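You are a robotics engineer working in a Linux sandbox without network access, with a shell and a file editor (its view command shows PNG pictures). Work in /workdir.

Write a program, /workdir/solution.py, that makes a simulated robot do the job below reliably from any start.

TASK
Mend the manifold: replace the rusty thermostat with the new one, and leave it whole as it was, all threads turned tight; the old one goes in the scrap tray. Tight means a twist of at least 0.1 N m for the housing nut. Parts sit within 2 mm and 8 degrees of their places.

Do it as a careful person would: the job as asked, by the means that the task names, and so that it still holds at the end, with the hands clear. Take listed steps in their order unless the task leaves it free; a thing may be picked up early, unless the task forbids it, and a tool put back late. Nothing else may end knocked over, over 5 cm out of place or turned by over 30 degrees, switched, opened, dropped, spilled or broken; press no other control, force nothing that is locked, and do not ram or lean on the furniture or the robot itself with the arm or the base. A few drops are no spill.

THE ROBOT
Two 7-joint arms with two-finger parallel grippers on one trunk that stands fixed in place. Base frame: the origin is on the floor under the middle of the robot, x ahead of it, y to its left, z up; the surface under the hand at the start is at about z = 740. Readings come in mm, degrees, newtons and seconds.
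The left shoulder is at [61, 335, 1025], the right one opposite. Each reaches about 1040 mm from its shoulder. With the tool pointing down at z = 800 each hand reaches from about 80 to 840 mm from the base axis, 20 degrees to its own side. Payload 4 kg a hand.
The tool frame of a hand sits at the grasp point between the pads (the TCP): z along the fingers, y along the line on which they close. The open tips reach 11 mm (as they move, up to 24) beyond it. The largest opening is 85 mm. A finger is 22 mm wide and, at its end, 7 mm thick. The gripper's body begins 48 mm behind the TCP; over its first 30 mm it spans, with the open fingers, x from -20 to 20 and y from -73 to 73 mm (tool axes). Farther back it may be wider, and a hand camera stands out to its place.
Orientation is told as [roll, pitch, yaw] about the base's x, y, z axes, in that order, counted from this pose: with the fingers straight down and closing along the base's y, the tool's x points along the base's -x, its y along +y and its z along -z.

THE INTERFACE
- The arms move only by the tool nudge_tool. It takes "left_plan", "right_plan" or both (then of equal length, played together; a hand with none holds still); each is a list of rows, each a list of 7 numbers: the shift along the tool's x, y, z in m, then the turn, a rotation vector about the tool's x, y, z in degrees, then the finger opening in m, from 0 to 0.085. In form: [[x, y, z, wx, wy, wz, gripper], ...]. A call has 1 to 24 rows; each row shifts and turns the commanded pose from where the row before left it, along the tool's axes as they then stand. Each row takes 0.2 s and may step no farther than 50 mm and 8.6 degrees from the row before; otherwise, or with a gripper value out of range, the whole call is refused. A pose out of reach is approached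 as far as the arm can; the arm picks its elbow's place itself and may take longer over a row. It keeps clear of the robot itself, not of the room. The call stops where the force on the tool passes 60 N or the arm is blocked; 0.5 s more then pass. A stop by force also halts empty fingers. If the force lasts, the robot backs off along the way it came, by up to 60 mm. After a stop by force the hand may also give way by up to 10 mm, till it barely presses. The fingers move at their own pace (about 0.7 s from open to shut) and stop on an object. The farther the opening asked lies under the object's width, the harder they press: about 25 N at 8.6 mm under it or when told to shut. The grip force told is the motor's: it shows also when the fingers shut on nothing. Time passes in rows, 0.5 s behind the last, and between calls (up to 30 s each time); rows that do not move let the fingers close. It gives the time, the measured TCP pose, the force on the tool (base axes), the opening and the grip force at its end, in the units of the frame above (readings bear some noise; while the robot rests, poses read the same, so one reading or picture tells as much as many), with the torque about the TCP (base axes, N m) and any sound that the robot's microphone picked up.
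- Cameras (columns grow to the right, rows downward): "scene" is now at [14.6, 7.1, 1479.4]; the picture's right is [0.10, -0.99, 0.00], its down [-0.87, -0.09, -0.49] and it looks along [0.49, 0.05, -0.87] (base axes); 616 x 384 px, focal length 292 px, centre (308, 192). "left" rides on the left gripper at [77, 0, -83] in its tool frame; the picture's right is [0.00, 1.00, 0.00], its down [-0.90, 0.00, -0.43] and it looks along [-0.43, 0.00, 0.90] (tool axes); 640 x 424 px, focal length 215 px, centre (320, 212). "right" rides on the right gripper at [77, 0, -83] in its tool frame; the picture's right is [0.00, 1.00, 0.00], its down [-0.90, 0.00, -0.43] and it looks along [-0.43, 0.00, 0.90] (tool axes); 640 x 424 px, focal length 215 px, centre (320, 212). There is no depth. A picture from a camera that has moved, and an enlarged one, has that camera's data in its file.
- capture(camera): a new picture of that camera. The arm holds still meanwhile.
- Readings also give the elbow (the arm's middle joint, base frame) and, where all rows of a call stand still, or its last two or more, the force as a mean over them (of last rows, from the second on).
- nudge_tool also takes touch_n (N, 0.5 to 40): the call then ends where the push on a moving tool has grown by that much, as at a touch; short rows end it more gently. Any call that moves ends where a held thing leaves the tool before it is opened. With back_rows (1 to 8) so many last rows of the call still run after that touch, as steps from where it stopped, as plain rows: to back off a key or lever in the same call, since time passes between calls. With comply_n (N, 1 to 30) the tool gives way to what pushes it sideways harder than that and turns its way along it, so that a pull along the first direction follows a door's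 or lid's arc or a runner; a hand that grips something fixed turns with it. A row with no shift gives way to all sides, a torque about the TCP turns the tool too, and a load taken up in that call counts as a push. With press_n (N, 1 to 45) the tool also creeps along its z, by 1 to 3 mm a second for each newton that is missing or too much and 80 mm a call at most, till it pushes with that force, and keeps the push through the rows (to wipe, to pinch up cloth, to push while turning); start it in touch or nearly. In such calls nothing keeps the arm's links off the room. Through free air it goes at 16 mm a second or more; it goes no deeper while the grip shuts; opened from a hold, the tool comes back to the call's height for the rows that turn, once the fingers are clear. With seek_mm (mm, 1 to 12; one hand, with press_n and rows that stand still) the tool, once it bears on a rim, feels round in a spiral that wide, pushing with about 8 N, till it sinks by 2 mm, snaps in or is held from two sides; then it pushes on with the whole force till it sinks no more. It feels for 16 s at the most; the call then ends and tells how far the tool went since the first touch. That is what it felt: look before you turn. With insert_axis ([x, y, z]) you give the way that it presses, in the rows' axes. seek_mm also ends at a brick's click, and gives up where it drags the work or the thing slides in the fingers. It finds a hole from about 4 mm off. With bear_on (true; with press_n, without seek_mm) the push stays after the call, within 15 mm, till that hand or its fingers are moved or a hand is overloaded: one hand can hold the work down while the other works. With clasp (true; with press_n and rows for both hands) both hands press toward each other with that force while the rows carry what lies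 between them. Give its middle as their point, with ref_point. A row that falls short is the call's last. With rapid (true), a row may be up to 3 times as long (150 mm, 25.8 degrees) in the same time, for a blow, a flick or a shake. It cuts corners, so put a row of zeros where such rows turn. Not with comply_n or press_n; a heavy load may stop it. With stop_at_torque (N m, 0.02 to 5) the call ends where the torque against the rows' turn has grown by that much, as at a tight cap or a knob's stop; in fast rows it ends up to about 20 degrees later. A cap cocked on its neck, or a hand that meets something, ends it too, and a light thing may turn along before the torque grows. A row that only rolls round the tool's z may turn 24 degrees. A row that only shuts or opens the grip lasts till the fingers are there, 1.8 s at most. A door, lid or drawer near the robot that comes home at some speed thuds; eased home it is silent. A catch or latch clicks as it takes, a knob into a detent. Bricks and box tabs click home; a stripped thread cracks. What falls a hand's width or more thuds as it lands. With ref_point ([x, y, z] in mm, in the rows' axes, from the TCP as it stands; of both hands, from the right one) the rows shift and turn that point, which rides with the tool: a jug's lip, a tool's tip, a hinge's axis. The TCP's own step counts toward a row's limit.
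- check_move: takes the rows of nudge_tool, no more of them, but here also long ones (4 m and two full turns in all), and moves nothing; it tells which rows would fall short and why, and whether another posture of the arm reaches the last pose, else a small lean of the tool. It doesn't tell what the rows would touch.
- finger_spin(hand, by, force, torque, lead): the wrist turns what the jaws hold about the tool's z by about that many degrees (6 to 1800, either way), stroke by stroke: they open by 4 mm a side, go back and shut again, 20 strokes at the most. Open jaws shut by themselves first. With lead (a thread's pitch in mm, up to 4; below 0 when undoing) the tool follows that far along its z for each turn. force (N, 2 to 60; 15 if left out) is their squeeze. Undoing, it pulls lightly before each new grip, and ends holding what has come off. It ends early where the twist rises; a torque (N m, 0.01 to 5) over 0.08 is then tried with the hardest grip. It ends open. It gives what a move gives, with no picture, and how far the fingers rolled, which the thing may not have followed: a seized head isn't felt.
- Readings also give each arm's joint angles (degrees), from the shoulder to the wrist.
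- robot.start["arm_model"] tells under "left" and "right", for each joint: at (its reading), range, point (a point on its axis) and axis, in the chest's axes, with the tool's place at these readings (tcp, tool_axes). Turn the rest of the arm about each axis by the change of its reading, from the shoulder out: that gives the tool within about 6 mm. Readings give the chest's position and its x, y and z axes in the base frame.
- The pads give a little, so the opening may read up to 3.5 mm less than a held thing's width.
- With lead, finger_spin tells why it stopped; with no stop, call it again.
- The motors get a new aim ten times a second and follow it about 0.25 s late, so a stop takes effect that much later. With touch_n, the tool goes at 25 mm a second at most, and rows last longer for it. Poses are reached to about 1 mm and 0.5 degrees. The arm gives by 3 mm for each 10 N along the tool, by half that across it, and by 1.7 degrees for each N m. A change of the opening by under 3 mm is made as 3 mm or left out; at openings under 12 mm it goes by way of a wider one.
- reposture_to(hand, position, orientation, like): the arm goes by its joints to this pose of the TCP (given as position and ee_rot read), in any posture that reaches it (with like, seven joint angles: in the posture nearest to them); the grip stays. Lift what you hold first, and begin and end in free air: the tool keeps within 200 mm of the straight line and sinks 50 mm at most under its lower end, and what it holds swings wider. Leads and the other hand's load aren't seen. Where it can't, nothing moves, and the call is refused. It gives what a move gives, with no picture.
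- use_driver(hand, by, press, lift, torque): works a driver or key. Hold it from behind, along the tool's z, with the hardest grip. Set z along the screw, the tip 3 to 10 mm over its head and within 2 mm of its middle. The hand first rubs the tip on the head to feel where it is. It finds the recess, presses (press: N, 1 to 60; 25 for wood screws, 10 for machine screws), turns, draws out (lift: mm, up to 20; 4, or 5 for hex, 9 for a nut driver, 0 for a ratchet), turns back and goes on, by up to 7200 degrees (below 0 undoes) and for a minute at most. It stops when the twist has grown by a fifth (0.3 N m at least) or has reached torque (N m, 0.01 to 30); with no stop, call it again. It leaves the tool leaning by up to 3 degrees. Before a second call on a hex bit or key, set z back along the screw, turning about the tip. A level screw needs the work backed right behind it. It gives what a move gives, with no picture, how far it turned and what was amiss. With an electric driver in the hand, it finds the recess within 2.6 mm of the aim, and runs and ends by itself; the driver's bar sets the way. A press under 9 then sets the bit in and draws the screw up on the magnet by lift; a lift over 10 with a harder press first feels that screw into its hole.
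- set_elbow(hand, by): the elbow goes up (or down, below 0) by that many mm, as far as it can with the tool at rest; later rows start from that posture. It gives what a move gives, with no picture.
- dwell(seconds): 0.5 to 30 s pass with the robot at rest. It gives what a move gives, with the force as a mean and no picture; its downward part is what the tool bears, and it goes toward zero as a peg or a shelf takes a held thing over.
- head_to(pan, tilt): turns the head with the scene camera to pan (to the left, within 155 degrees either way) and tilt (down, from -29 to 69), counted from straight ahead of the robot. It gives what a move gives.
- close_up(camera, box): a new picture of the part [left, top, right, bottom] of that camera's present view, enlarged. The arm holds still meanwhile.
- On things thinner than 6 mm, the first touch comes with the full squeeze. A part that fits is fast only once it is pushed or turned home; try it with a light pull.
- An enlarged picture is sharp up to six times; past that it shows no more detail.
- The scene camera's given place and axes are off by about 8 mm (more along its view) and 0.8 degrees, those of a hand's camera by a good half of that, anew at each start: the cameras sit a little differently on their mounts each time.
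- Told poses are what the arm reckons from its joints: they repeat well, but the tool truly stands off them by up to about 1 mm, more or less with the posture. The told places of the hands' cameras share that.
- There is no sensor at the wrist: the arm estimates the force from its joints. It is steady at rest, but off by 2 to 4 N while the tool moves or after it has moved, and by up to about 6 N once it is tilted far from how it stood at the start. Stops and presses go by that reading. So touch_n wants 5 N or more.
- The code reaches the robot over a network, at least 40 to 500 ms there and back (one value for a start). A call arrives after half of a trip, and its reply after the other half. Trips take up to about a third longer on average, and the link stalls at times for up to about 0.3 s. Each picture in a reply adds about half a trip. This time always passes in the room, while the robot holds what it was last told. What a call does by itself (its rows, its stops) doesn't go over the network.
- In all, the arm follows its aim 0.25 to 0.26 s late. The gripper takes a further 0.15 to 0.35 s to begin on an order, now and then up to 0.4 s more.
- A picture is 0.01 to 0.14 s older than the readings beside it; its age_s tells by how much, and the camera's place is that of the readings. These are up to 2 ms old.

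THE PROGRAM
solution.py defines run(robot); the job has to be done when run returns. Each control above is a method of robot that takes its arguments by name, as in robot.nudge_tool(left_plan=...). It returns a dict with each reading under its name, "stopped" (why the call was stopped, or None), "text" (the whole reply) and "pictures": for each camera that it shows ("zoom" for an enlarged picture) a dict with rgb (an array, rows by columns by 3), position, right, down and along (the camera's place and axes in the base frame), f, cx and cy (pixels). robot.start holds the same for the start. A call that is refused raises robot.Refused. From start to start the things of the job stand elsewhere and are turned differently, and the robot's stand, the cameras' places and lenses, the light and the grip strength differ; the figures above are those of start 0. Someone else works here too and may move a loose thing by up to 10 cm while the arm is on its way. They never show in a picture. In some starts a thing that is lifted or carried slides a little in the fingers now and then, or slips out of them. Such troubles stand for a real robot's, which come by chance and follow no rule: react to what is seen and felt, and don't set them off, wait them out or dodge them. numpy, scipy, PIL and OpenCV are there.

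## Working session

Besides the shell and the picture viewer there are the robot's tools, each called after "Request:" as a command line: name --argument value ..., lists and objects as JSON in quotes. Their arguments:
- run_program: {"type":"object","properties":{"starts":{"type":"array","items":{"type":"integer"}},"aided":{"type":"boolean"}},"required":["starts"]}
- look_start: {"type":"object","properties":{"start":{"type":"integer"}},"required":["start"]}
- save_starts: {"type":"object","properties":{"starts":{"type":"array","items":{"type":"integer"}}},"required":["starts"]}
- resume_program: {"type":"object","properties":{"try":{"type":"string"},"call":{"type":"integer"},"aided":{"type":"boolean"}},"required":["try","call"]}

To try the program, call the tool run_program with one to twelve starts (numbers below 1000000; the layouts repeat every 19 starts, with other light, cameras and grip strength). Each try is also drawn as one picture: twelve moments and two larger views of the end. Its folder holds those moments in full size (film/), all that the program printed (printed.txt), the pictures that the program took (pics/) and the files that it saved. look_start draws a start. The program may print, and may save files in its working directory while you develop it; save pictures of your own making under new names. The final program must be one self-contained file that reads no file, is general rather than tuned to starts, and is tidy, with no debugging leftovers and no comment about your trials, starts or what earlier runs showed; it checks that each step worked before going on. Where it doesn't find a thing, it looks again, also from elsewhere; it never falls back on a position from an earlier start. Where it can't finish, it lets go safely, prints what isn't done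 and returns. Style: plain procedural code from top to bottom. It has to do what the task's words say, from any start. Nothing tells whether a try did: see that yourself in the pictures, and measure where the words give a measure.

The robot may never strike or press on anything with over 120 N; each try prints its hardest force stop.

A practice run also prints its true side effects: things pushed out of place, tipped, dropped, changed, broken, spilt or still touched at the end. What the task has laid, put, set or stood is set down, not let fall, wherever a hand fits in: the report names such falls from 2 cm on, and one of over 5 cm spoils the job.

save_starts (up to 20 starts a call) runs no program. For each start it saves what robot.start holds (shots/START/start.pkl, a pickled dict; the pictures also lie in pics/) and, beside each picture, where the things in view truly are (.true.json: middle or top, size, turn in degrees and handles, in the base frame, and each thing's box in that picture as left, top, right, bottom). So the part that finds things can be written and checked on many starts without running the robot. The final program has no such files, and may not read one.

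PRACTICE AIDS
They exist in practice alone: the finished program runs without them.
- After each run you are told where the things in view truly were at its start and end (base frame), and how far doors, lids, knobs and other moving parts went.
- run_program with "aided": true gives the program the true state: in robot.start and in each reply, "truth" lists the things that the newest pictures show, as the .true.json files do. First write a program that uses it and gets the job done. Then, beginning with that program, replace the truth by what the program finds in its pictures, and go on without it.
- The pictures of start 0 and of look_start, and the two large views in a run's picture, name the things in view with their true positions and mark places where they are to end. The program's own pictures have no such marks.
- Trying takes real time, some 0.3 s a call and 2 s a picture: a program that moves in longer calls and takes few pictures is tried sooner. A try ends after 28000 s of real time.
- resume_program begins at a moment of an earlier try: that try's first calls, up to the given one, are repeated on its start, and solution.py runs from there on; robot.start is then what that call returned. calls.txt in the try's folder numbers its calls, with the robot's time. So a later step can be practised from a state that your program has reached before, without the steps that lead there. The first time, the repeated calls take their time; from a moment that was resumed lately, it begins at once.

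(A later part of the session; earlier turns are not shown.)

View /workdir/tmp/c.png

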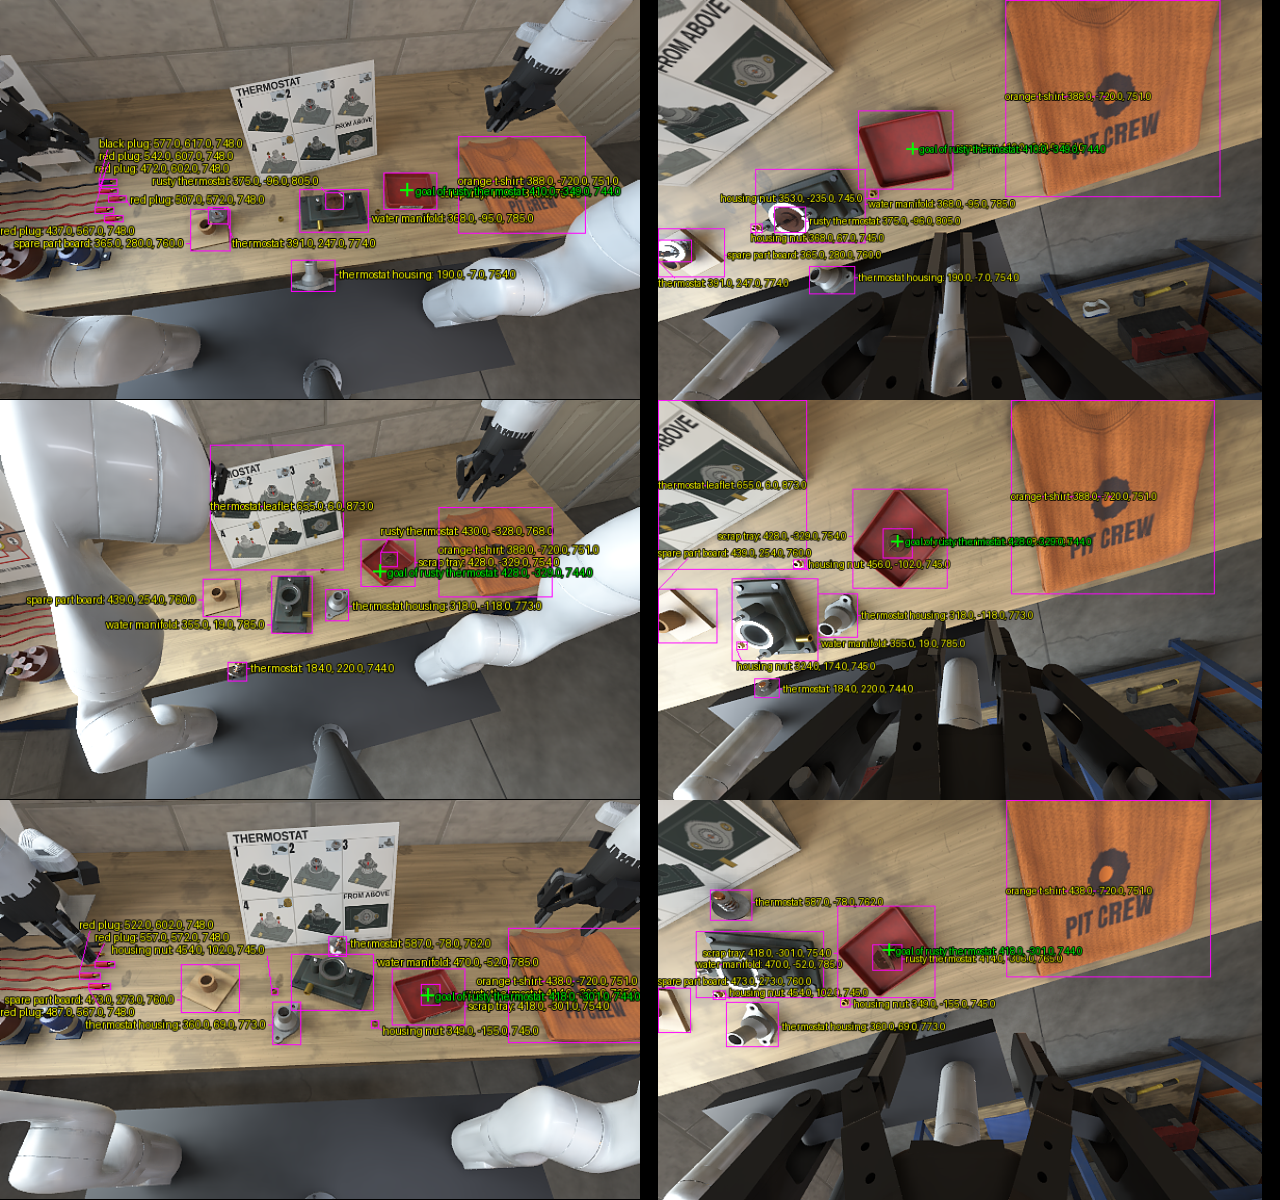

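```bash
cd /workdir && show(){ awk -v a=$2 -v b=$3 '$1>=a && $1<=b' runs/024_start$1/log.txt | grep -v "drift\|recognise 1\|NOTE\| tray \[" | cut -d'|' -f1,2 | sed 's/| w.*//' | cut -c1-150; }; for x in "4 560 615" "18 535 625" "6 483 600" "17 920 975"; do echo "== $x"; show $x; done
```

```text
== 4 560 615
 564.9 r DROP rusty thermostat 11 [-268.62  245.88   47.3 ]  
 564.9 r TROUBLE the rusty thermostat slipped out of the fingers  
 580.5 r recognise 2 rusty thermostat 0.72 score 0.72 at [ 437.71 -304.02  772.4 ] tilt 0.0 yaw 96.6 | off [-0.29 -0.02  0.4 ] tilt 0 dyaw -0 
 580.5 r grip 2 room 1.0 cost None slant 0.0 (9, 14) open 28  
 585.9 r last look score 0.76 at [ 437.92 -304.43  771.72] tilt 0.0 yaw 97.3 | off [-0.08 -0.43 -0.28] tilt 0 dyaw 0 
 591.5 r grasp False [ 0.18 -0.17 -0.22]  
 596.1 r load [-0.04  0.19  0.86] 0.12 [0.   0.   0.11] score 0.54 at [ 437.01 -300.05  793.75] tilt 0.0 yaw 97.2 | off [ 0.01 -1.05 -0.25] tilt 1 dya
 602.5 r lowered [-0.16  0.16 -0.45]  
== 18 535 625
 540.6 r DROP rusty thermostat 6 [-192.42   31.8    79.  ]  
 540.6 r TROUBLE the rusty thermostat slipped out of the fingers  
 554.2 r recognise 2 rusty thermostat 0.7 score 0.69 at [ 458.12 -207.81  772.54] tilt 0.0 yaw 59.7 | off [0.12 0.19 0.54] tilt 0 dyaw -0 
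 554.2 r grip 2 room 1.0 cost None slant 0.0 (9, 14) open 28  
 559.3 r last look score 0.76 at [ 458.08 -207.9   771.27] tilt 0.0 yaw 60.1 | off [ 0.08  0.1  -0.73] tilt 0 dyaw 0 
 564.2 r grasp False [-0.28  0.4  -0.07]  
 569.0 r DROP rusty thermostat 1 [-187.67   30.94  113.2 ]  
 569.0 r TROUBLE the rusty thermostat slipped out of the fingers  
 581.8 r recognise 2 rusty thermostat 0.68 score 0.65 at [ 460.78 -205.99  773.21] tilt 0.0 yaw 54.6 | off [0.78 0.01 1.21] tilt 0 dyaw -0 
 581.8 r grip 2 room 1.0 cost None slant 0.0 (9, 14) open 28  
 587.2 r last look score 0.74 at [ 460.25 -205.99  771.08] tilt 0.0 yaw 55.0 | off [ 0.25  0.01 -0.92] tilt 0 dyaw -0 
 592.4 r grasp False [-0.45  0.19 -0.18]  
 597.9 r load [ 0.08 -0.25  0.35] -0.22 [ 0.1   0.   -0.03] score 0.63 at [ 455.64 -220.62  794.04] tilt 0.0 yaw 54.9 | off [-0.36  0.38 -0.96] tilt 1
 603.7 r lowered [ 0.44 -0.22 -0.76]  
 616.2 r recognise 2 rusty thermostat 0.65 score 0.64 at [ 457.56 -220.87  773.65] tilt 0.0 yaw 54.9 | off [0.56 0.13 1.65] tilt 0 dyaw -0 
 616.2 l STEP fit the new thermostat  
== 6 483 600
 486.9 r DROP rusty thermostat 9 [-271.39   48.27   47.4 ]  
 486.9 r TROUBLE the rusty thermostat slipped out of the fingers  
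 518.5 r lookout [ 420.56 -289.15  826.55] 0 [array([ 445.49, -262.45,  767.92]), array([ 445.55, -262.42,  768.32]), array([ 445.57, -262.42,  767.99
 529.7 r recognise 2 rusty thermostat 0.19 score 0.61 at [ 445.7  -261.91  767.96] tilt 58.9 yaw 102.6 | off [0.32 0.63 0.9 ] tilt 59 dyaw -0 
 529.7 r grip 238 room 0.87 cost 33.32 slant 7.16 (48.5, 59.5) open 64.75  
 540.0 r last look score 0.70 at [ 446.   -261.85  767.54] tilt 59.4 yaw 103.4 | off [0.61 0.67 0.5 ] tilt 59 dyaw 0 
 544.7 r grasp False [ 0.35 -0.16  0.24]  
 549.3 r DROP rusty thermostat 0 [-251.27   16.36  113.4 ]  
 549.3 r TROUBLE the rusty thermostat slipped out of the fingers  
 562.4 r recognise 2 rusty thermostat 0.26 score 0.68 at [ 464.32 -251.76  767.57] tilt 58.9 yaw 91.0 | off [0.04 0.28 0.5 ] tilt 59 dyaw 1 
 562.4 r grip 234 room 1.0 cost 51.02 slant 15.01 (20.5, 31.5) open 33.25  
 573.5 r last look score 0.72 at [ 464.75 -251.48  767.81] tilt 58.7 yaw 89.7 | off [0.47 0.56 0.74] tilt 59 dyaw -0 
 578.0 r grasp False [ 1.37 -0.95 -0.36]  
 584.8 r load [-0.15  1.93  1.7 ] -1.47 [ 5.78  0.61 -0.4 ] score 0.65 at [ 423.18 -292.11  787.4 ] tilt 58.0 yaw 91.6 | off [ 0.9   0.03 -0.72] tilt 
 589.8 r lowered [-0.17  0.01 -0.7 ]  
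== 17 920 975
 922.1 r DROP rusty thermostat 10 [-166.49  323.92   48.7 ]  
 922.1 r TROUBLE the rusty thermostat slipped out of the fingers  
 936.8 r recognise 2 rusty thermostat 0.74 score 0.73 at [ 430.62 -335.82  771.67] tilt 0.0 yaw 112.5 | off [ 0.62  0.18 -0.33] tilt 0 dyaw -1 
 936.8 r grip 2 room 1.0 cost None slant 0.0 (9, 14) open 28  
 941.7 r last look score 0.79 at [ 430.53 -336.11  771.45] tilt 0.0 yaw 113.0 | off [ 0.53 -0.11 -0.55] tilt 0 dyaw -0 
 946.9 r grasp False [-0.43  0.71 -0.05]  
 951.1 r load [ 0.27 -0.8  -0.4 ] -1.07 [ 0.   -0.    0.02] score 0.55 at [ 428.38 -329.28  794.05] tilt 0.0 yaw 113.0 | off [-0.62 -0.28 -0.95] tilt 
 956.9 r lowered [ 0.57  0.59 -0.45]  
 969.6 r recognise 2 rusty thermostat 0.79 score 0.79 at [ 430.31 -328.36  771.77] tilt 0.0 yaw 112.8 | off [ 0.31 -0.36 -0.23] tilt 0 dyaw -0 
 969.6 l STEP fit the new thermostat  
```

```bash
cd /workdir && show(){ awk -v a=$2 -v b=$3 '$1>=a && $1<=b' runs/024_start$1/log.txt | grep -v "drift\|recognise 1\|NOTE\| tray \[\|last look\| grip \|resync\| seat \| spot\| load " | cut -d'|' -f1,2 | sed 's/| w.*//' | cut -c1-130; }; for x in "2 455 810" "4 650 790" "10 585 900" "14 745 830"; do echo "== $x"; show $x; done; tail -5 runs/024_start2/printed.txt; ls runs/024_start2
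```

```text
== 2 455 810
 461.9 r DROP housing 6 [121.81 131.58  44.6 ]  
 461.9 r TROUBLE the housing slipped out of the fingers  
 472.2 r recognise 2 housing 0.7 score 0.69 at [303.65  50.06 739.72] tilt 0.0 yaw 64.0 | off [-0.35  1.06 -0.28] tilt 0 dyaw -0 
 472.2 r STEP put the rusty thermostat in the scrap tray  
 487.6 r recognise 2 rusty thermostat 0.73 score 0.70 at [ 374.02 -123.23  808.93] tilt 0.0 yaw 59.1 | off [ 0.02  0.77 -0.07] til
 496.4 r grasp False [0.18 0.1  0.42]  
 503.2 r DROP rusty thermostat 12 [-171.79 -172.35   14.3 ]  
 503.2 r TROUBLE the rusty thermostat slipped out of the fingers  
 515.5 r recognise 2 rusty thermostat 0.72 score 0.69 at [ 435.15 -358.88  771.94] tilt 0.0 yaw 58.5 | off [ 0.15  1.12 -0.06] til
 524.1 r grasp False [0.5  0.2  0.24]  
 532.3 r lowered [-0.2   0.28  0.31]  
 543.3 r recognise 2 rusty thermostat 0.75 score 0.74 at [ 434.68 -358.01  771.75] tilt 0.0 yaw 58.2 | off [-0.32  0.99 -0.25] til
 543.3 l STEP fit the new thermostat  
 552.0 r repostured [ 380.  -440.1 1070.1] None  
 559.5 l recognise 2 new thermostat 0.82 score 0.82 at [424.19 251.12 776.75] tilt 0.0 yaw 94.4 | off [-0.81 -0.88 -0.25] tilt 0 d
 559.5 l sits [ 49.93 373.96 -32.25] 35.06  
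 570.8 l grasp False [ 0.56 -0.02  0.51]  
 576.8 l DROP new thermostat 2 [238.72  98.23 113.3 ]  
 576.8 l TROUBLE the new thermostat slipped out of the fingers  
 587.5 l recognise 2 new thermostat 0.11 score 0.27 at [424.17 117.35 854.91] tilt 69.4 yaw 160.5 | off [-13.63  12.8   91.51] til
 596.5 l recognise 2 new thermostat 0.09 score 0.26 at [422.4  121.63 842.57] tilt 69.4 yaw 131.2 | off [-15.41  17.08  79.16] til
 617.2 l lookout [410.9  132.87 762.  ] 0 [array([440.72, 101.65, 759.11]), array([220.51,  80.25, 827.27])]  
 628.2 l recognise 2 new thermostat 0.21 score 0.81 at [440.86 102.08 758.41] tilt 140.2 yaw -49.0 | off [ 0.33 -0.98 -0.52] tilt 
 628.2 l sits [ 66.61 224.92 -50.59] 71.67  
 643.2 l grasp False [ 0.7  -0.44  0.19]  
 651.7 l DROP new thermostat 20 [421.36  82.34 113.1 ]  
 651.7 l TROUBLE the new thermostat slipped out of the fingers  
 663.2 l recognise 2 new thermostat 0.22 score 0.67 at [523.13 286.04 762.34] tilt 58.8 yaw 112.8 | off [-0.52 -0.24 -0.73] tilt 5
 663.2 l sits [148.88 408.88 -46.66] 53.46  
 677.0 l grasp False [-0.73  0.39 -0.13]  
 688.8 l lowered [-0.49 -0.06  0.09]  
 701.9 l recognise 2 new thermostat 0.19 score 0.70 at [543.5  353.94 762.04] tilt 58.7 yaw 18.8 | off [-0.2  -0.65 -1.03] tilt 59
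 718.3 l grasp False [-0.64  0.43 -0.27]  
 728.9 l lowered [ 0.36  0.58 -0.3 ]  
 738.5 l recognise 2 new thermostat 0.81 score 0.80 at [547.11 357.72 767.45] tilt 0.0 yaw 42.8 | off [ 0.11 -0.28 -0.55] tilt 0 d
 747.6 l grasp False [-0.5   0.03 -0.24]  
 764.3 l lowered [ 0.35  0.53 -0.68]  
 772.9 l recognise 2 new thermostat 0.74 score 0.73 at [ 373.72 -123.6   808.83] tilt 0.0 yaw 59.8 | off [-0.28 -0.6  -0.17] tilt 
 772.9 l sits [-0.07  0.38 -0.17] 0.81  
 772.9 r STEP put the housing back  
 781.2 l repostured [ 380.2  440.3 1070. ] None  
 790.3 r recognise 2 housing 0.69 score 0.69 at [303.73  49.67 739.26] tilt 0.0 yaw 63.8 | off [-0.27  0.67 -0.74] tilt 0 dyaw -0 
 790.3 r sits [-70.06 173.65 -72.74] 4.82  
 800.2 r grasp False [ 0.12 -0.3  -0.74]  
 806.5 r DROP housing 10 [-55.59 -23.82 112.9 ]  
 806.5 r TROUBLE the housing slipped out of the fingers  
== 4 650 790
 650.4 l grasp False [ 0.33 -0.86 -0.08]  
 655.8 l DROP new thermostat 0 [ 181.32 -185.29  113.7 ]  
 655.8 l TROUBLE the new thermostat slipped out of the fingers  
 687.5 l lookout [494.38 322.95 762.  ] 0 [array([503.85, 352.19, 776.58]), array([485.63, 184.44, 828.99])]  
 698.6 l recognise 2 new thermostat 0.69 score 0.68 at [503.46 351.8  777.21] tilt 0.0 yaw 167.3 | off [-1.54  0.8   0.21] tilt 0 
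 698.6 l sits [ 41.28 286.93 -31.79] 38.86  
 710.9 l grasp False [-0.39 -0.5  -0.43]  
 721.8 l DROP new thermostat 1 [ 0.21  0.47 83.6 ]  
 721.8 l TROUBLE the new thermostat slipped out of the fingers  
 731.4 l recognise 2 new thermostat 0.7 score 0.70 at [459.83  66.43 810.65] tilt 3.3 yaw 130.7 | off [-0.4   0.45 -0.34] tilt 3 d
 731.4 l sits [-1.87  0.1   1.65] 1.96  
 743.3 l grasp False [-0.36 -0.32  0.25]  
 759.2 l lowered [-0.46 -0.19  1.  ]  
 768.5 l recognise 2 new thermostat 0.72 score 0.72 at [461.29  66.24 808.92] tilt 0.0 yaw 128.9 | off [-0.71  0.24 -0.08] tilt 0 
 768.5 l sits [-0.55 -0.   -0.08] 0.12  
 768.5 r STEP put the housing back  
 777.3 l repostured [ 380.3  439.7 1070. ] None  
 787.5 r recognise 2 housing 0.69 score 0.68 at [363.1  -96.21 740.51] tilt 0.0 yaw 128.5 | off [ 0.1  -0.21  0.51] tilt 0 dyaw -1
 787.5 r sits [ -98.75 -162.45  -71.49] 0.32  
== 10 585 900
 587.5 r DROP rusty thermostat 5 [-81.39 193.39 113.1 ]  
 587.5 r TROUBLE the rusty thermostat slipped out of the fingers  
 624.1 r lookout [ 432.45 -227.73  762.  ] 0 [array([ 434.93, -170.43,  767.58]), array([ 467.82, -329.02,  739.43])]  
 635.3 r recognise 2 rusty thermostat 0.79 score 0.78 at [ 434.98 -170.12  768.07] tilt 0.0 yaw 127.9 | off [-0.02  0.88  0.07] ti
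 646.1 r grasp False [ 0.39  0.01 -0.15]  
 651.8 r DROP rusty thermostat 2 [-83.65 200.76 112.8 ]  
 651.8 r TROUBLE the rusty thermostat slipped out of the fingers  
 690.3 r lookout [ 430.32 -235.61  762.  ] 0 [array([ 468.78, -155.11,  763.19]), array([ 466.35, -322.16,  746.6 ]), array([ 466.
 704.5 r recognise 2 rusty thermostat 0.21 score 0.66 at [ 469.17 -154.79  763.38] tilt 58.9 yaw 126.6 | off [-0.69  0.32  0.31] t
 721.7 r grasp False [-0.02  0.72  0.23]  
 735.5 r lowered [-0.15 -0.13 -0.45]  
 751.5 r recognise 2 rusty thermostat 0.2 score 0.67 at [ 419.16 -362.58  766.92] tilt 59.1 yaw 125.4 | off [-0.45  0.19 -0.14] ti
 751.5 l STEP fit the new thermostat  
 769.9 l recognise 2 new thermostat 0.76 score 0.75 at [407.87 225.11 777.04] tilt 0.0 yaw 36.5 | off [-0.13  0.11  0.04] tilt 0 d
 769.9 l sits [-38.52 243.58 -31.96] 63.28  
 781.7 l grasp False [-0.29  0.46 -0.2 ]  
 793.6 l DROP new thermostat 6 [ 0.71 -1.14 53.4 ]  
 793.6 l TROUBLE the new thermostat slipped out of the fingers  
 803.9 l recognise 2 new thermostat 0.78 score 0.78 at [448.97 -21.74 811.25] tilt 4.3 yaw 148.4 | off [ 0.13 -0.    0.26] tilt 4 
 803.9 l sits [ 2.14 -3.31  2.25] 5.18  
 817.0 l grasp False [ 0.12 -0.42 -0.42]  
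 827.6 l DROP new thermostat 2 [-0.7   0.47 83.2 ]  
 827.6 l TROUBLE the new thermostat slipped out of the fingers  
 838.4 l recognise 2 new thermostat 0.7 score 0.70 at [447.66 -18.59 809.5 ] tilt 0.0 yaw 155.7 | off [0.66 0.41 0.5 ] tilt 0 dyaw
 838.4 l sits [ 0.67 -0.13  0.5 ] 2.45  
 850.7 l grasp False [-0.1  -0.04  0.3 ]  
 866.8 l lowered [ 0.13 -0.48  3.06]  
 868.7 l TROUBLE the new thermostat has not gone home  
 884.8 l lowered [ 0.37 -0.06  0.18]  
 894.1 l recognise 2 new thermostat 0.75 score 0.74 at [447.14 -18.5  809.02] tilt 0.0 yaw 153.5 | off [0.14 0.5  0.02] tilt 0 dya
 894.1 l sits [ 0.09 -0.3   0.02] 0.12  
 894.1 r STEP put the housing back  
== 14 745 830
 749.1 r DROP rusty thermostat 6 [-219.15  -38.05  112.8 ]  
 749.1 r TROUBLE the rusty thermostat slipped out of the fingers  
 763.6 r recognise 2 rusty thermostat 0.2 score 0.66 at [ 425.43 -252.56  766.79] tilt 58.1 yaw 55.7 | off [-0.18 -0.8  -0.32] til
 780.1 r grasp False [ 0.2  -0.48  0.5 ]  
 785.9 r DROP rusty thermostat 6 [-252.93  -44.11   23.2 ]  
 785.9 r TROUBLE the rusty thermostat slipped out of the fingers  
 800.8 r recognise 2 rusty thermostat 0.22 score 0.69 at [ 414.34 -289.74  767.06] tilt 58.5 yaw 46.0 | off [-0.95 -0.69 -0.03] ti
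 815.4 r grasp False [ 0.28  0.02 -0.45]  
 825.8 r lowered [-0.09 -0.35  0.29]  
Not done: put the housing back; put the first nut back; put the second nut back; tighten the first nut; tighten the second nut; see that the rusty thermostat is still in the tray
calls.txt
film
film.png
log.txt
pics
printed.txt
solution.py
```

```bash
cd /workdir && wc -l src/*.py && cat mk.sh && cat src/a_vision.py
```

```text
  394 src/a_vision.py
  241 src/b_motion.py
  722 src/c_job.py
   25 src/d_dev.py
 1382 total
#!/bin/bash
cd /workdir && cat src/a_vision.py src/b_motion.py src/c_job.py src/d_dev.py $1 > solution.py && python3 -c "import solution"
"""Replace the rusty thermostat of the water manifold with the new one.

Lengths are in mm and angles in degrees. A pose is a pair (place, rotation matrix) in the base frame.
"""
import itertools
import math

import cv2
import numpy as np
from scipy.optimize import least_squares
from scipy.spatial.transform import Rotation

UP = np.array([0.0, 0.0, 1.0])
TABLE = 740.0
RANDOM = np.random.default_rng(0)


# ---------------------------------------------------------------- geometry

def unit(v):
    v = np.asarray(v, float)
    return v / (np.linalg.norm(v, axis=-1, keepdims=True) + 1e-12)


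def turn(vector):
    """Rotation matrix (or matrices) of rotation vectors."""
    return Rotation.from_rotvec(np.array(vector, float), degrees=True).as_matrix()


def turn_vector(rotation):
    return Rotation.from_matrix(rotation).as_rotvec(degrees=True)


def spin(angle):
    return turn(np.multiply.outer(angle, UP))


def bearing(v):
    return math.degrees(math.atan2(v[1], v[0]))


def wrap(angle, period=360.0):
    return (angle + period / 2) % period - period / 2


def tilt_of(axis):
    return math.degrees(math.acos(np.clip(axis[2], -1, 1)))


def leaning(axis):
    """The smallest rotation that takes the vertical onto this axis."""
    return turn(unit(np.cross(UP, axis) + [1e-9, 0, 0]) * tilt_of(axis))


def heading(rotation):
    """The way in which a lying part's top points; for one on its head, a way in which it can tip."""
    return bearing(rotation[:, 2 if tilt_of(rotation[:, 2]) < 165 else 1])


def apart(a, b):
    return math.hypot(a[0] - b[0], a[1] - b[1])


def at_height(place, z):
    return np.array([place[0], place[1], z])


def compose(a, b):
    return a[0] + a[1] @ b[0], a[1] @ b[1]


def inverse(pose):
    return -pose[0] @ pose[1], pose[1].T


def upright(rotation):
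    return leaning(rotation[:, 2]).T @ rotation


def twins(rotation, symmetry):
    """The rotations in which a part that repeats after so many degrees looks the same."""
    return rotation @ spin(np.arange(0.0, 360, symmetry))


def twin_nearest(pose, rotation, symmetry):
    return pose[0], max(twins(pose[1], symmetry), key=lambda twin: twin[:, 0] @ rotation[:, 0])


# ---------------------------------------------------------------- the parts

def ring(radius, z, x=0.0):
    """Points and tangents of a circular edge."""
    a = np.linspace(0, 2 * np.pi, int(16 + 1.6 * radius), endpoint=False)
    return np.c_[x + radius * np.cos(a), radius * np.sin(a), z + 0 * a, -np.sin(a), np.cos(a), 0 * a]


def outline(corners):
    """Points and tangents of straight edges."""
    rows = []
    for a, b in zip(np.array(corners[:-1], float), np.array(corners[1:], float)):
        n = math.ceil(np.linalg.norm(b - a) / 2)
        rows += [[*(a + (b - a) * (i + 0.5) / n), *unit(b - a)] for i in range(n)]
    return np.array(rows)


def shape(round_edges, other_edges, solids):
    """Edges round the part's z axis, its other edges, and the cylinders (radius, from z, to z, at x) that hide what lies behind them."""
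    return {"round": np.vstack(round_edges), "edges": np.vstack(round_edges + other_edges), "solids": np.array(solids, float)}


STUDS = (-47.0, 47.0)
BRIDGE = [(-20.5, 7.6), (-14.8, 20.3), (-12, 23.2), (-8, 24.7), (8, 24.7), (12, 23.2), (14.8, 20.3), (20.5, 7.6)]
HEXAGON = [(7.5 * math.cos(k * math.pi / 3), 7.5 * math.sin(k * math.pi / 3)) for k in range(7)]

THERMOSTAT_SHAPE = shape(
    [ring(27, 0), ring(27, 2.5), ring(17, 2.5), ring(15, 6), ring(13, -21), ring(13, -23), ring(7, -23), ring(6, -28)],
    [outline([(x, y, z) for x, z in BRIDGE]) for y in (-1, 1)],
    [(27, 0, 2.5, 0), (15, 2.5, 6, 0), (3.5, 6, 20, 0), (12, -14, -7, 0), (13, -23, -21, 0), (7, -27, -23, 0)])
HOUSING_SHAPE = shape(
    [ring(13, 66), ring(16.5, 66), ring(16.4, 34), ring(28.5, 22), ring(35, 0)],
    [ring(12.5, 10, x) for x in STUDS] + [ring(5.6, 10, x) for x in STUDS],
    [(16.4, 34, 66, 0), (17.5, 63, 64, 0), (22, 22, 28, 0), (28.5, 10, 22, 0), (35, 0, 10, 0)]
    + [(r, 0, 10, x * share) for x in STUDS for r, share in ((12.5, 1), (20, 0.6))])
SEAT_SHAPE = shape(
    [ring(36, 0), ring(28.6, 0)],
    [ring(12.5, 0, x) for x in STUDS] + [ring(3, 19.2, x) for x in STUDS],
    [(4, 0, 18, x) for x in STUDS])
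STUD_SHAPE = shape(
    [ring(3, 19.2), ring(5.6, 10), ring(12.5, 10)],
    [ring(4, 18.2)],
    [(4, 10, 18.2, 0)])
NUT_SHAPE = shape(
    [ring(4.3, 11), ring(4.3, 0), ring(8.5, 0), ring(8.5, 2)],
    [outline([(x, y, 11) for x, y in HEXAGON])] + [outline([(x, y, 2), (x, y, 11)]) for x, y in HEXAGON[:6]],
    [(6.7, 0, 11, 0), (8.5, 0, 2, 0)])


# ---------------------------------------------------------------- pictures

def view_of(picture, error=np.zeros(6)):
    """A picture with its camera's pose, corrected by the error of its mount (shift and turn in its own axes)."""
    u, _, vt = np.linalg.svd(np.stack([picture["right"], picture["down"], picture["along"]], 1))
    axes = u @ vt
    return {"rgb": np.asarray(picture["rgb"], np.uint8), "f": picture["f"],
            "centre": np.array([picture["cx"], picture["cy"]]) - 0.5,
            "at": picture["position"] + axes @ error[:3], "axes": axes @ turn(error[3:])}


def project(view, points):
    d = (points - view["at"]) @ view["axes"]
    return d[..., :2] / np.maximum(d[..., 2:], 1.0) * view["f"] + view["centre"]


# ---------------------------------------------------------------- finding things by their colour

CELL = 3.0
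GRID = np.stack(np.meshgrid(np.arange(150, 810, CELL), np.arange(-630, 630, CELL), indexing="ij"), -1)


def colours(view, z):
    """Redness, blueness and lightness of the grid's cells at height z, against the table's wood, and which are in sight."""
    points = np.dstack([GRID, np.full(GRID.shape[:2], z)])
    pixels = project(view, points).astype("f4")
    rows, columns = view["rgb"].shape[:2]
    seen = ((pixels > 1) & (pixels < [columns - 2, rows - 2])).all(2) & ((points - view["at"]) @ view["axes"][:, 2] > 1)
    seen &= pixels[..., 1] < view.get("fingers", rows)
    r, g, b = np.log(cv2.remap(view["rgb"], pixels, None, cv2.INTER_LINEAR) + 8.0).transpose(2, 0, 1)
    tones = np.stack([r - g, b - g, g])
    warm = seen & (r - b > 0.15) & (r - g < 0.45)
    tones -= np.median(tones[:, warm], axis=1)[:, None, None] if warm.any() else 0
    bleached_wood = (r > math.log(256)) & (g - b > 0.05) & (g - b < 0.45)
    return tones * ~bleached_wood, seen


def is_wood(red, blue, light):
    return (np.abs(red) < 0.12) & (np.abs(blue) < 0.16) & (light > -0.65)


def is_dark_green(red, blue, light):
    return (red < -0.06) & (blue > 0.05) & (light < -0.3)


def is_red(red, blue, light):
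    return (red > 0.45) & (blue > -0.05)


def is_steel(red, blue, light):
    return ((blue > 0.13) | (light < -0.5)) & (red < 0.1) & (blue > -0.05)


def is_white(red, blue, light):
    return (blue > 0.13) & (light > -0.2)


def is_brass(red, blue, light):
    return (blue < -0.22) & (red < 0.25)


def is_brown(red, blue, light):
    return (red > 0.12) & (red < 0.5) & (light < -0.4)


def looks_rusty(view, place):
    """Whether a close view shows rust round this place."""
    u, v = project(view, place).astype(int)
    n = int(12 * view["f"] / np.linalg.norm(view["at"] - place))
    patch = np.log(view["rgb"][max(v - n, 0):max(v + n, 0), max(u - n, 0):max(u + n, 0)] + 8.0)
    return patch.size > 0 and np.median(patch[..., 0] - patch[..., 1]) > 0.22


def brass_near(view, place, but):
    """The brass patch of a close view that is nearest to a place, leaving out the convex things with these corners.

    Gives a point on the line of sight to it and the view without its other edges, or None.
    """
    r, g, b = np.log(cv2.GaussianBlur(view["rgb"], (0, 0), 1.5) + 8.0).transpose(2, 0, 1)
    mask = cv2.dilate(((g - b > 0.5) & (g - b > 1.8 * (r - g))).astype("u1"), np.ones((9, 9), "u1"))
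    for corners in but:
        cv2.fillConvexPoly(mask, cv2.convexHull(project(view, corners).astype("i4")), 0)
    count, labels, sizes, middles = cv2.connectedComponentsWithStats(mask)
    distance = np.linalg.norm(place - view["at"])
    large = [k for k in range(1, count) if sizes[k, cv2.CC_STAT_AREA] * (distance / view["f"]) ** 2 > 70]
    if not large:
        return None
    k = min(large, key=lambda k: np.linalg.norm(middles[k] - project(view, place)))
    sight = unit(view["axes"] @ [*(middles[k] - view["centre"]), view["f"]])
    return view["at"] + sight * distance, dict(view, mask=labels == k)


def share_of(views, colour, z):
    """For each cell, the share of the views that show it in this colour."""
    hits = count = 0
    for view in views:
        tones, seen = colours(view, z)
        hits, count = hits + (colour(*tones) & seen), count + seen
    return (hits / np.maximum(count, 1)).astype("f4")


def mean_within(image, radius):
    n = int(radius / CELL)
    disc = (np.hypot(*np.ogrid[-n:n + 1, -n:n + 1]) <= radius / CELL).astype("f4")
    return cv2.filter2D(image, -1, disc / disc.sum(), borderType=cv2.BORDER_CONSTANT)


def distance_to(mask):
    return cv2.distanceTransform(np.pad(~mask, 1).astype("u1"), cv2.DIST_L2, 5)[1:-1, 1:-1] * CELL


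def read_off(image, places):
    """The values of an image of the grid at these places (rows by columns by x, y)."""
    cells = ((places - GRID[0, 0]) / CELL).astype("f4")
    return cv2.remap(image.astype("f4"), cells[..., 1], cells[..., 0], cv2.INTER_NEAREST)


def patches(views, colour, z, radius, most=4, grounds=(is_wood,)):
    """Middles of the patches of this colour and about this radius that lie on such ground, the likeliest first."""
    share = share_of(views, colour, z)
    inside = mean_within(share, radius)
    ground = sum(share_of(views, each, z) for each in grounds)
    inner, outer = radius + 20, radius + 55
    around = (mean_within(ground, outer) * outer ** 2 - mean_within(ground, inner) * inner ** 2) / (outer ** 2 - inner ** 2)
    score = inside * around ** 3
    found = []
    while len(found) < most and score.max() > 0.005:
        middle = GRID.reshape(-1, 2)[score.argmax()]
        score[np.linalg.norm(GRID - middle, axis=2) < 2 * radius + 10] = 0
        for _ in range(3):
            weight = (share * (np.linalg.norm(GRID - middle, axis=2) < 1.6 * radius))[..., None]
            middle = (GRID * weight).sum((0, 1)) / weight.sum()
        found.append(at_height(middle, z))
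    return found


# ---------------------------------------------------------------- finding poses by edges

BINS = 12
EVERY_WAY = np.array([[math.sqrt(1 - z * z) * math.cos(2.4 * k), math.sqrt(1 - z * z) * math.sin(2.4 * k), z]
                      for k, z in enumerate(np.linspace(1, -1, 220))])


def edge_distances(view):
    """For each direction, every pixel's distance to the nearest edge that runs that way."""
    if "edges" not in view:
        image = cv2.GaussianBlur(np.sqrt(view["rgb"].astype("f4") + 6), (0, 0), 1.3)
        gx, gy = cv2.Sobel(image, cv2.CV_32F, 1, 0), cv2.Sobel(image, cv2.CV_32F, 0, 1)
        gain = 100 / max(0.12, float(np.median(np.hypot(gx, gy).max(2))))
        edge = cv2.Canny(*[(g * gain).clip(-2e4, 2e4).astype("i2") for g in (gx, gy)], 220, 400, L2gradient=True) > 0
        edge &= view.get("mask", True)
        across = np.arctan2(2 * (gx * gy).sum(2), (gx * gx - gy * gy).sum(2)) / 2
        way = (across / np.pi + 0.5) * BINS
        maps = np.stack([cv2.distanceTransform((~edge | (np.abs(wrap(way - k, BINS)) > 1.3)).astype("u1"), cv2.DIST_L2, 5)
                         for k in range(BINS)]).clip(0, 1e3)
        maps[:, [0, -1]] = maps[:, :, [0, -1]] = 1e3
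        view["edges"] = maps
    return view["edges"]


def seen_edges(model, eye):
    """The model's edge points that are not hidden from an eye at this place in its frame."""
    radius, bottom, top, middle = model["solids"].T
    x, y, z = model["edges"].T[:3, :, None]
    dx, dy, dz = unit(eye - model["edges"][:, :3]).T[..., None]
    ends = (bottom + 0.05 - z) / (dz + 1e-9), (top - 0.05 - z) / (dz + 1e-9)
    enter, leave = np.maximum(np.minimum(*ends), 0), np.maximum(*ends)
    nearest = np.clip(((middle - x) * dx - y * dy) / (dx * dx + dy * dy + 1e-9), enter, leave)
    return model["edges"][~((enter < leave) & (np.hypot(x - middle + nearest * dx, y + nearest * dy) < radius - 0.05)).any(1)]


def match(model, views, places, rotations, blur):
    """How well the model's edges lie on the pictures' edges (0 to 1), for each of many similar poses."""
    total = 0
    for view in views:
        maps = edge_distances(view)
        edges = seen_edges(model, (view["at"] - places.mean(0)) @ rotations[0]).astype("f4")
        to_camera = (rotations.transpose(0, 2, 1) @ view["axes"]).astype("f4")
        point = edges[:, :3] @ to_camera + ((places - view["at"]) @ view["axes"]).astype("f4")[:, None]
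        along = edges[:, 3:] @ to_camera
        depth = np.maximum(point[..., 2], 1)
        x, y = point[..., 0] / depth, point[..., 1] / depth
        way = np.arctan2(along[..., 1] - y * along[..., 2], along[..., 0] - x * along[..., 2])
        k = np.rint(way * (BINS / np.pi)).astype(int) % BINS
        u = np.rint(x * view["f"] + view["centre"][0]).astype(int).clip(0, maps.shape[2] - 1)
        v = np.rint(y * view["f"] + view["centre"][1]).astype(int).clip(0, maps.shape[1] - 1)
        off = maps[k, v, u] / np.maximum(blur * view["f"] / depth, 1.2)
        total = total + (1 / (1 + off * off)).mean(1)
    return total / len(views)


def best_first(fits):
    return sorted(fits, key=lambda fit: -fit[0])


def refine(model, views, pose, shift, twist, line=np.zeros(3), rounds=14):
    """Shrinking random search round a pose, with this spread along and about the model's axes and along a line.

    Gives (score, pose).
    """
    place, rotation = pose
    spread = np.r_[np.ones(3) * shift, np.ones(3) * twist, 1]
    for size in np.geomspace(1, 0.06 / spread[:3].max(), rounds):
        step = RANDOM.normal(size=(160, 7)) * spread * size * (RANDOM.random((160, 7)) < 0.6)
        step[0] = 0
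        shifts = step[:, :3] @ rotation.T + step[:, 6:] * line
        score = match(model, views, place + shifts, rotation @ turn(step[:, 3:6]), max(0.25, 0.6 * spread[:3].max() * size))
        best = np.argsort(-score)[:4]
        place, rotation = place + shifts[best].mean(0), rotation @ turn(step[best, 3:6].mean(0))
    return float(match(model, views, place[None], rotation[None], 0.3)[0]), (place, rotation)


def search(model, views, middles, reach, axes=(UP,), lean=0.0, middle=0.0):
    """The best pose with the model's middle within a level reach of a row of places, and its z axis within about lean of one of these axes."""
    step = 0.6 + np.hypot(*model["round"][:, :2].T).max() / 8
    steps = np.arange(-int(reach / step), int(reach / step) + 1) * step
    places = (np.stack(np.meshgrid(steps, steps, 0), -1) + middles).reshape(-1, 3)
    line = (middles[-1] - middles[0]) / len(middles)
    body = dict(model, edges=model["round"][::2])
    seeds = []
    for axis in axes:
        score = match(body, views, places - axis * middle, leaning(axis)[None], 0.7 * step)
        seeds += [(score[i], (places[i] - axis * middle, leaning(axis))) for i in np.argsort(-score)[:max(2, 24 // len(axes))]]
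    shift = np.array([1, 1, len(middles) > 1]) * step / 2
    seeds = [refine(body, views, pose, shift, [lean, lean, 0], line, 8) for _, pose in best_first(seeds)[:40]]
    fits = []
    for _, (place, rotation) in best_first(seeds)[:8]:
        rolls = rotation @ spin(np.arange(0, 180, 3.0))
        score = [match(model, views, place[None], roll[None], 0.3 * step)[0] for roll in rolls]
        fits.append(refine(model, views, (place, rolls[np.argmax(score)]), shift / 2, [lean / 3, lean / 3, 2], line / 2))
    return best_first(fits)[0]


def along_sight(view, place, heights):
    """The points at these heights on the line of sight to a place."""
    sight = place - view["at"]
    return place + np.outer(heights - place[2], sight / sight[2])


def mount_error(pictures, error, pose):
    """The camera's error and the upright housing's pose that agree best with pictures of it from several sides."""
    for _ in range(2):
        marks = []
        for picture in pictures:
            view = view_of(picture, error)
            _, (place, rotation) = best_first(refine(HOUSING_SHAPE, [view], pose, shift, 1.0) for shift in (0.5, 2, 4, 6))[0]
            points = seen_edges(HOUSING_SHAPE, (view["at"] - place) @ rotation)[::4, :3]
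            marks.append((picture, points, project(view, place + points @ rotation.T)))

        def misfit(x):
            place, rotation = at_height(x[6:8], pose[0][2]), spin(x[8])
            return np.concatenate([(project(view_of(picture, x[:6]), place + points @ rotation.T) - pixels).ravel()
                                   for picture, points, pixels in marks] + [x[:3] / 4, x[3:6] * 2])

        x = least_squares(misfit, np.r_[error, pose[0][:2], bearing(pose[1][:, 0])], loss="soft_l1").x
        error, pose = x[:6], (at_height(x[6:8], pose[0][2]), spin(x[8]))
    return error, pose
```

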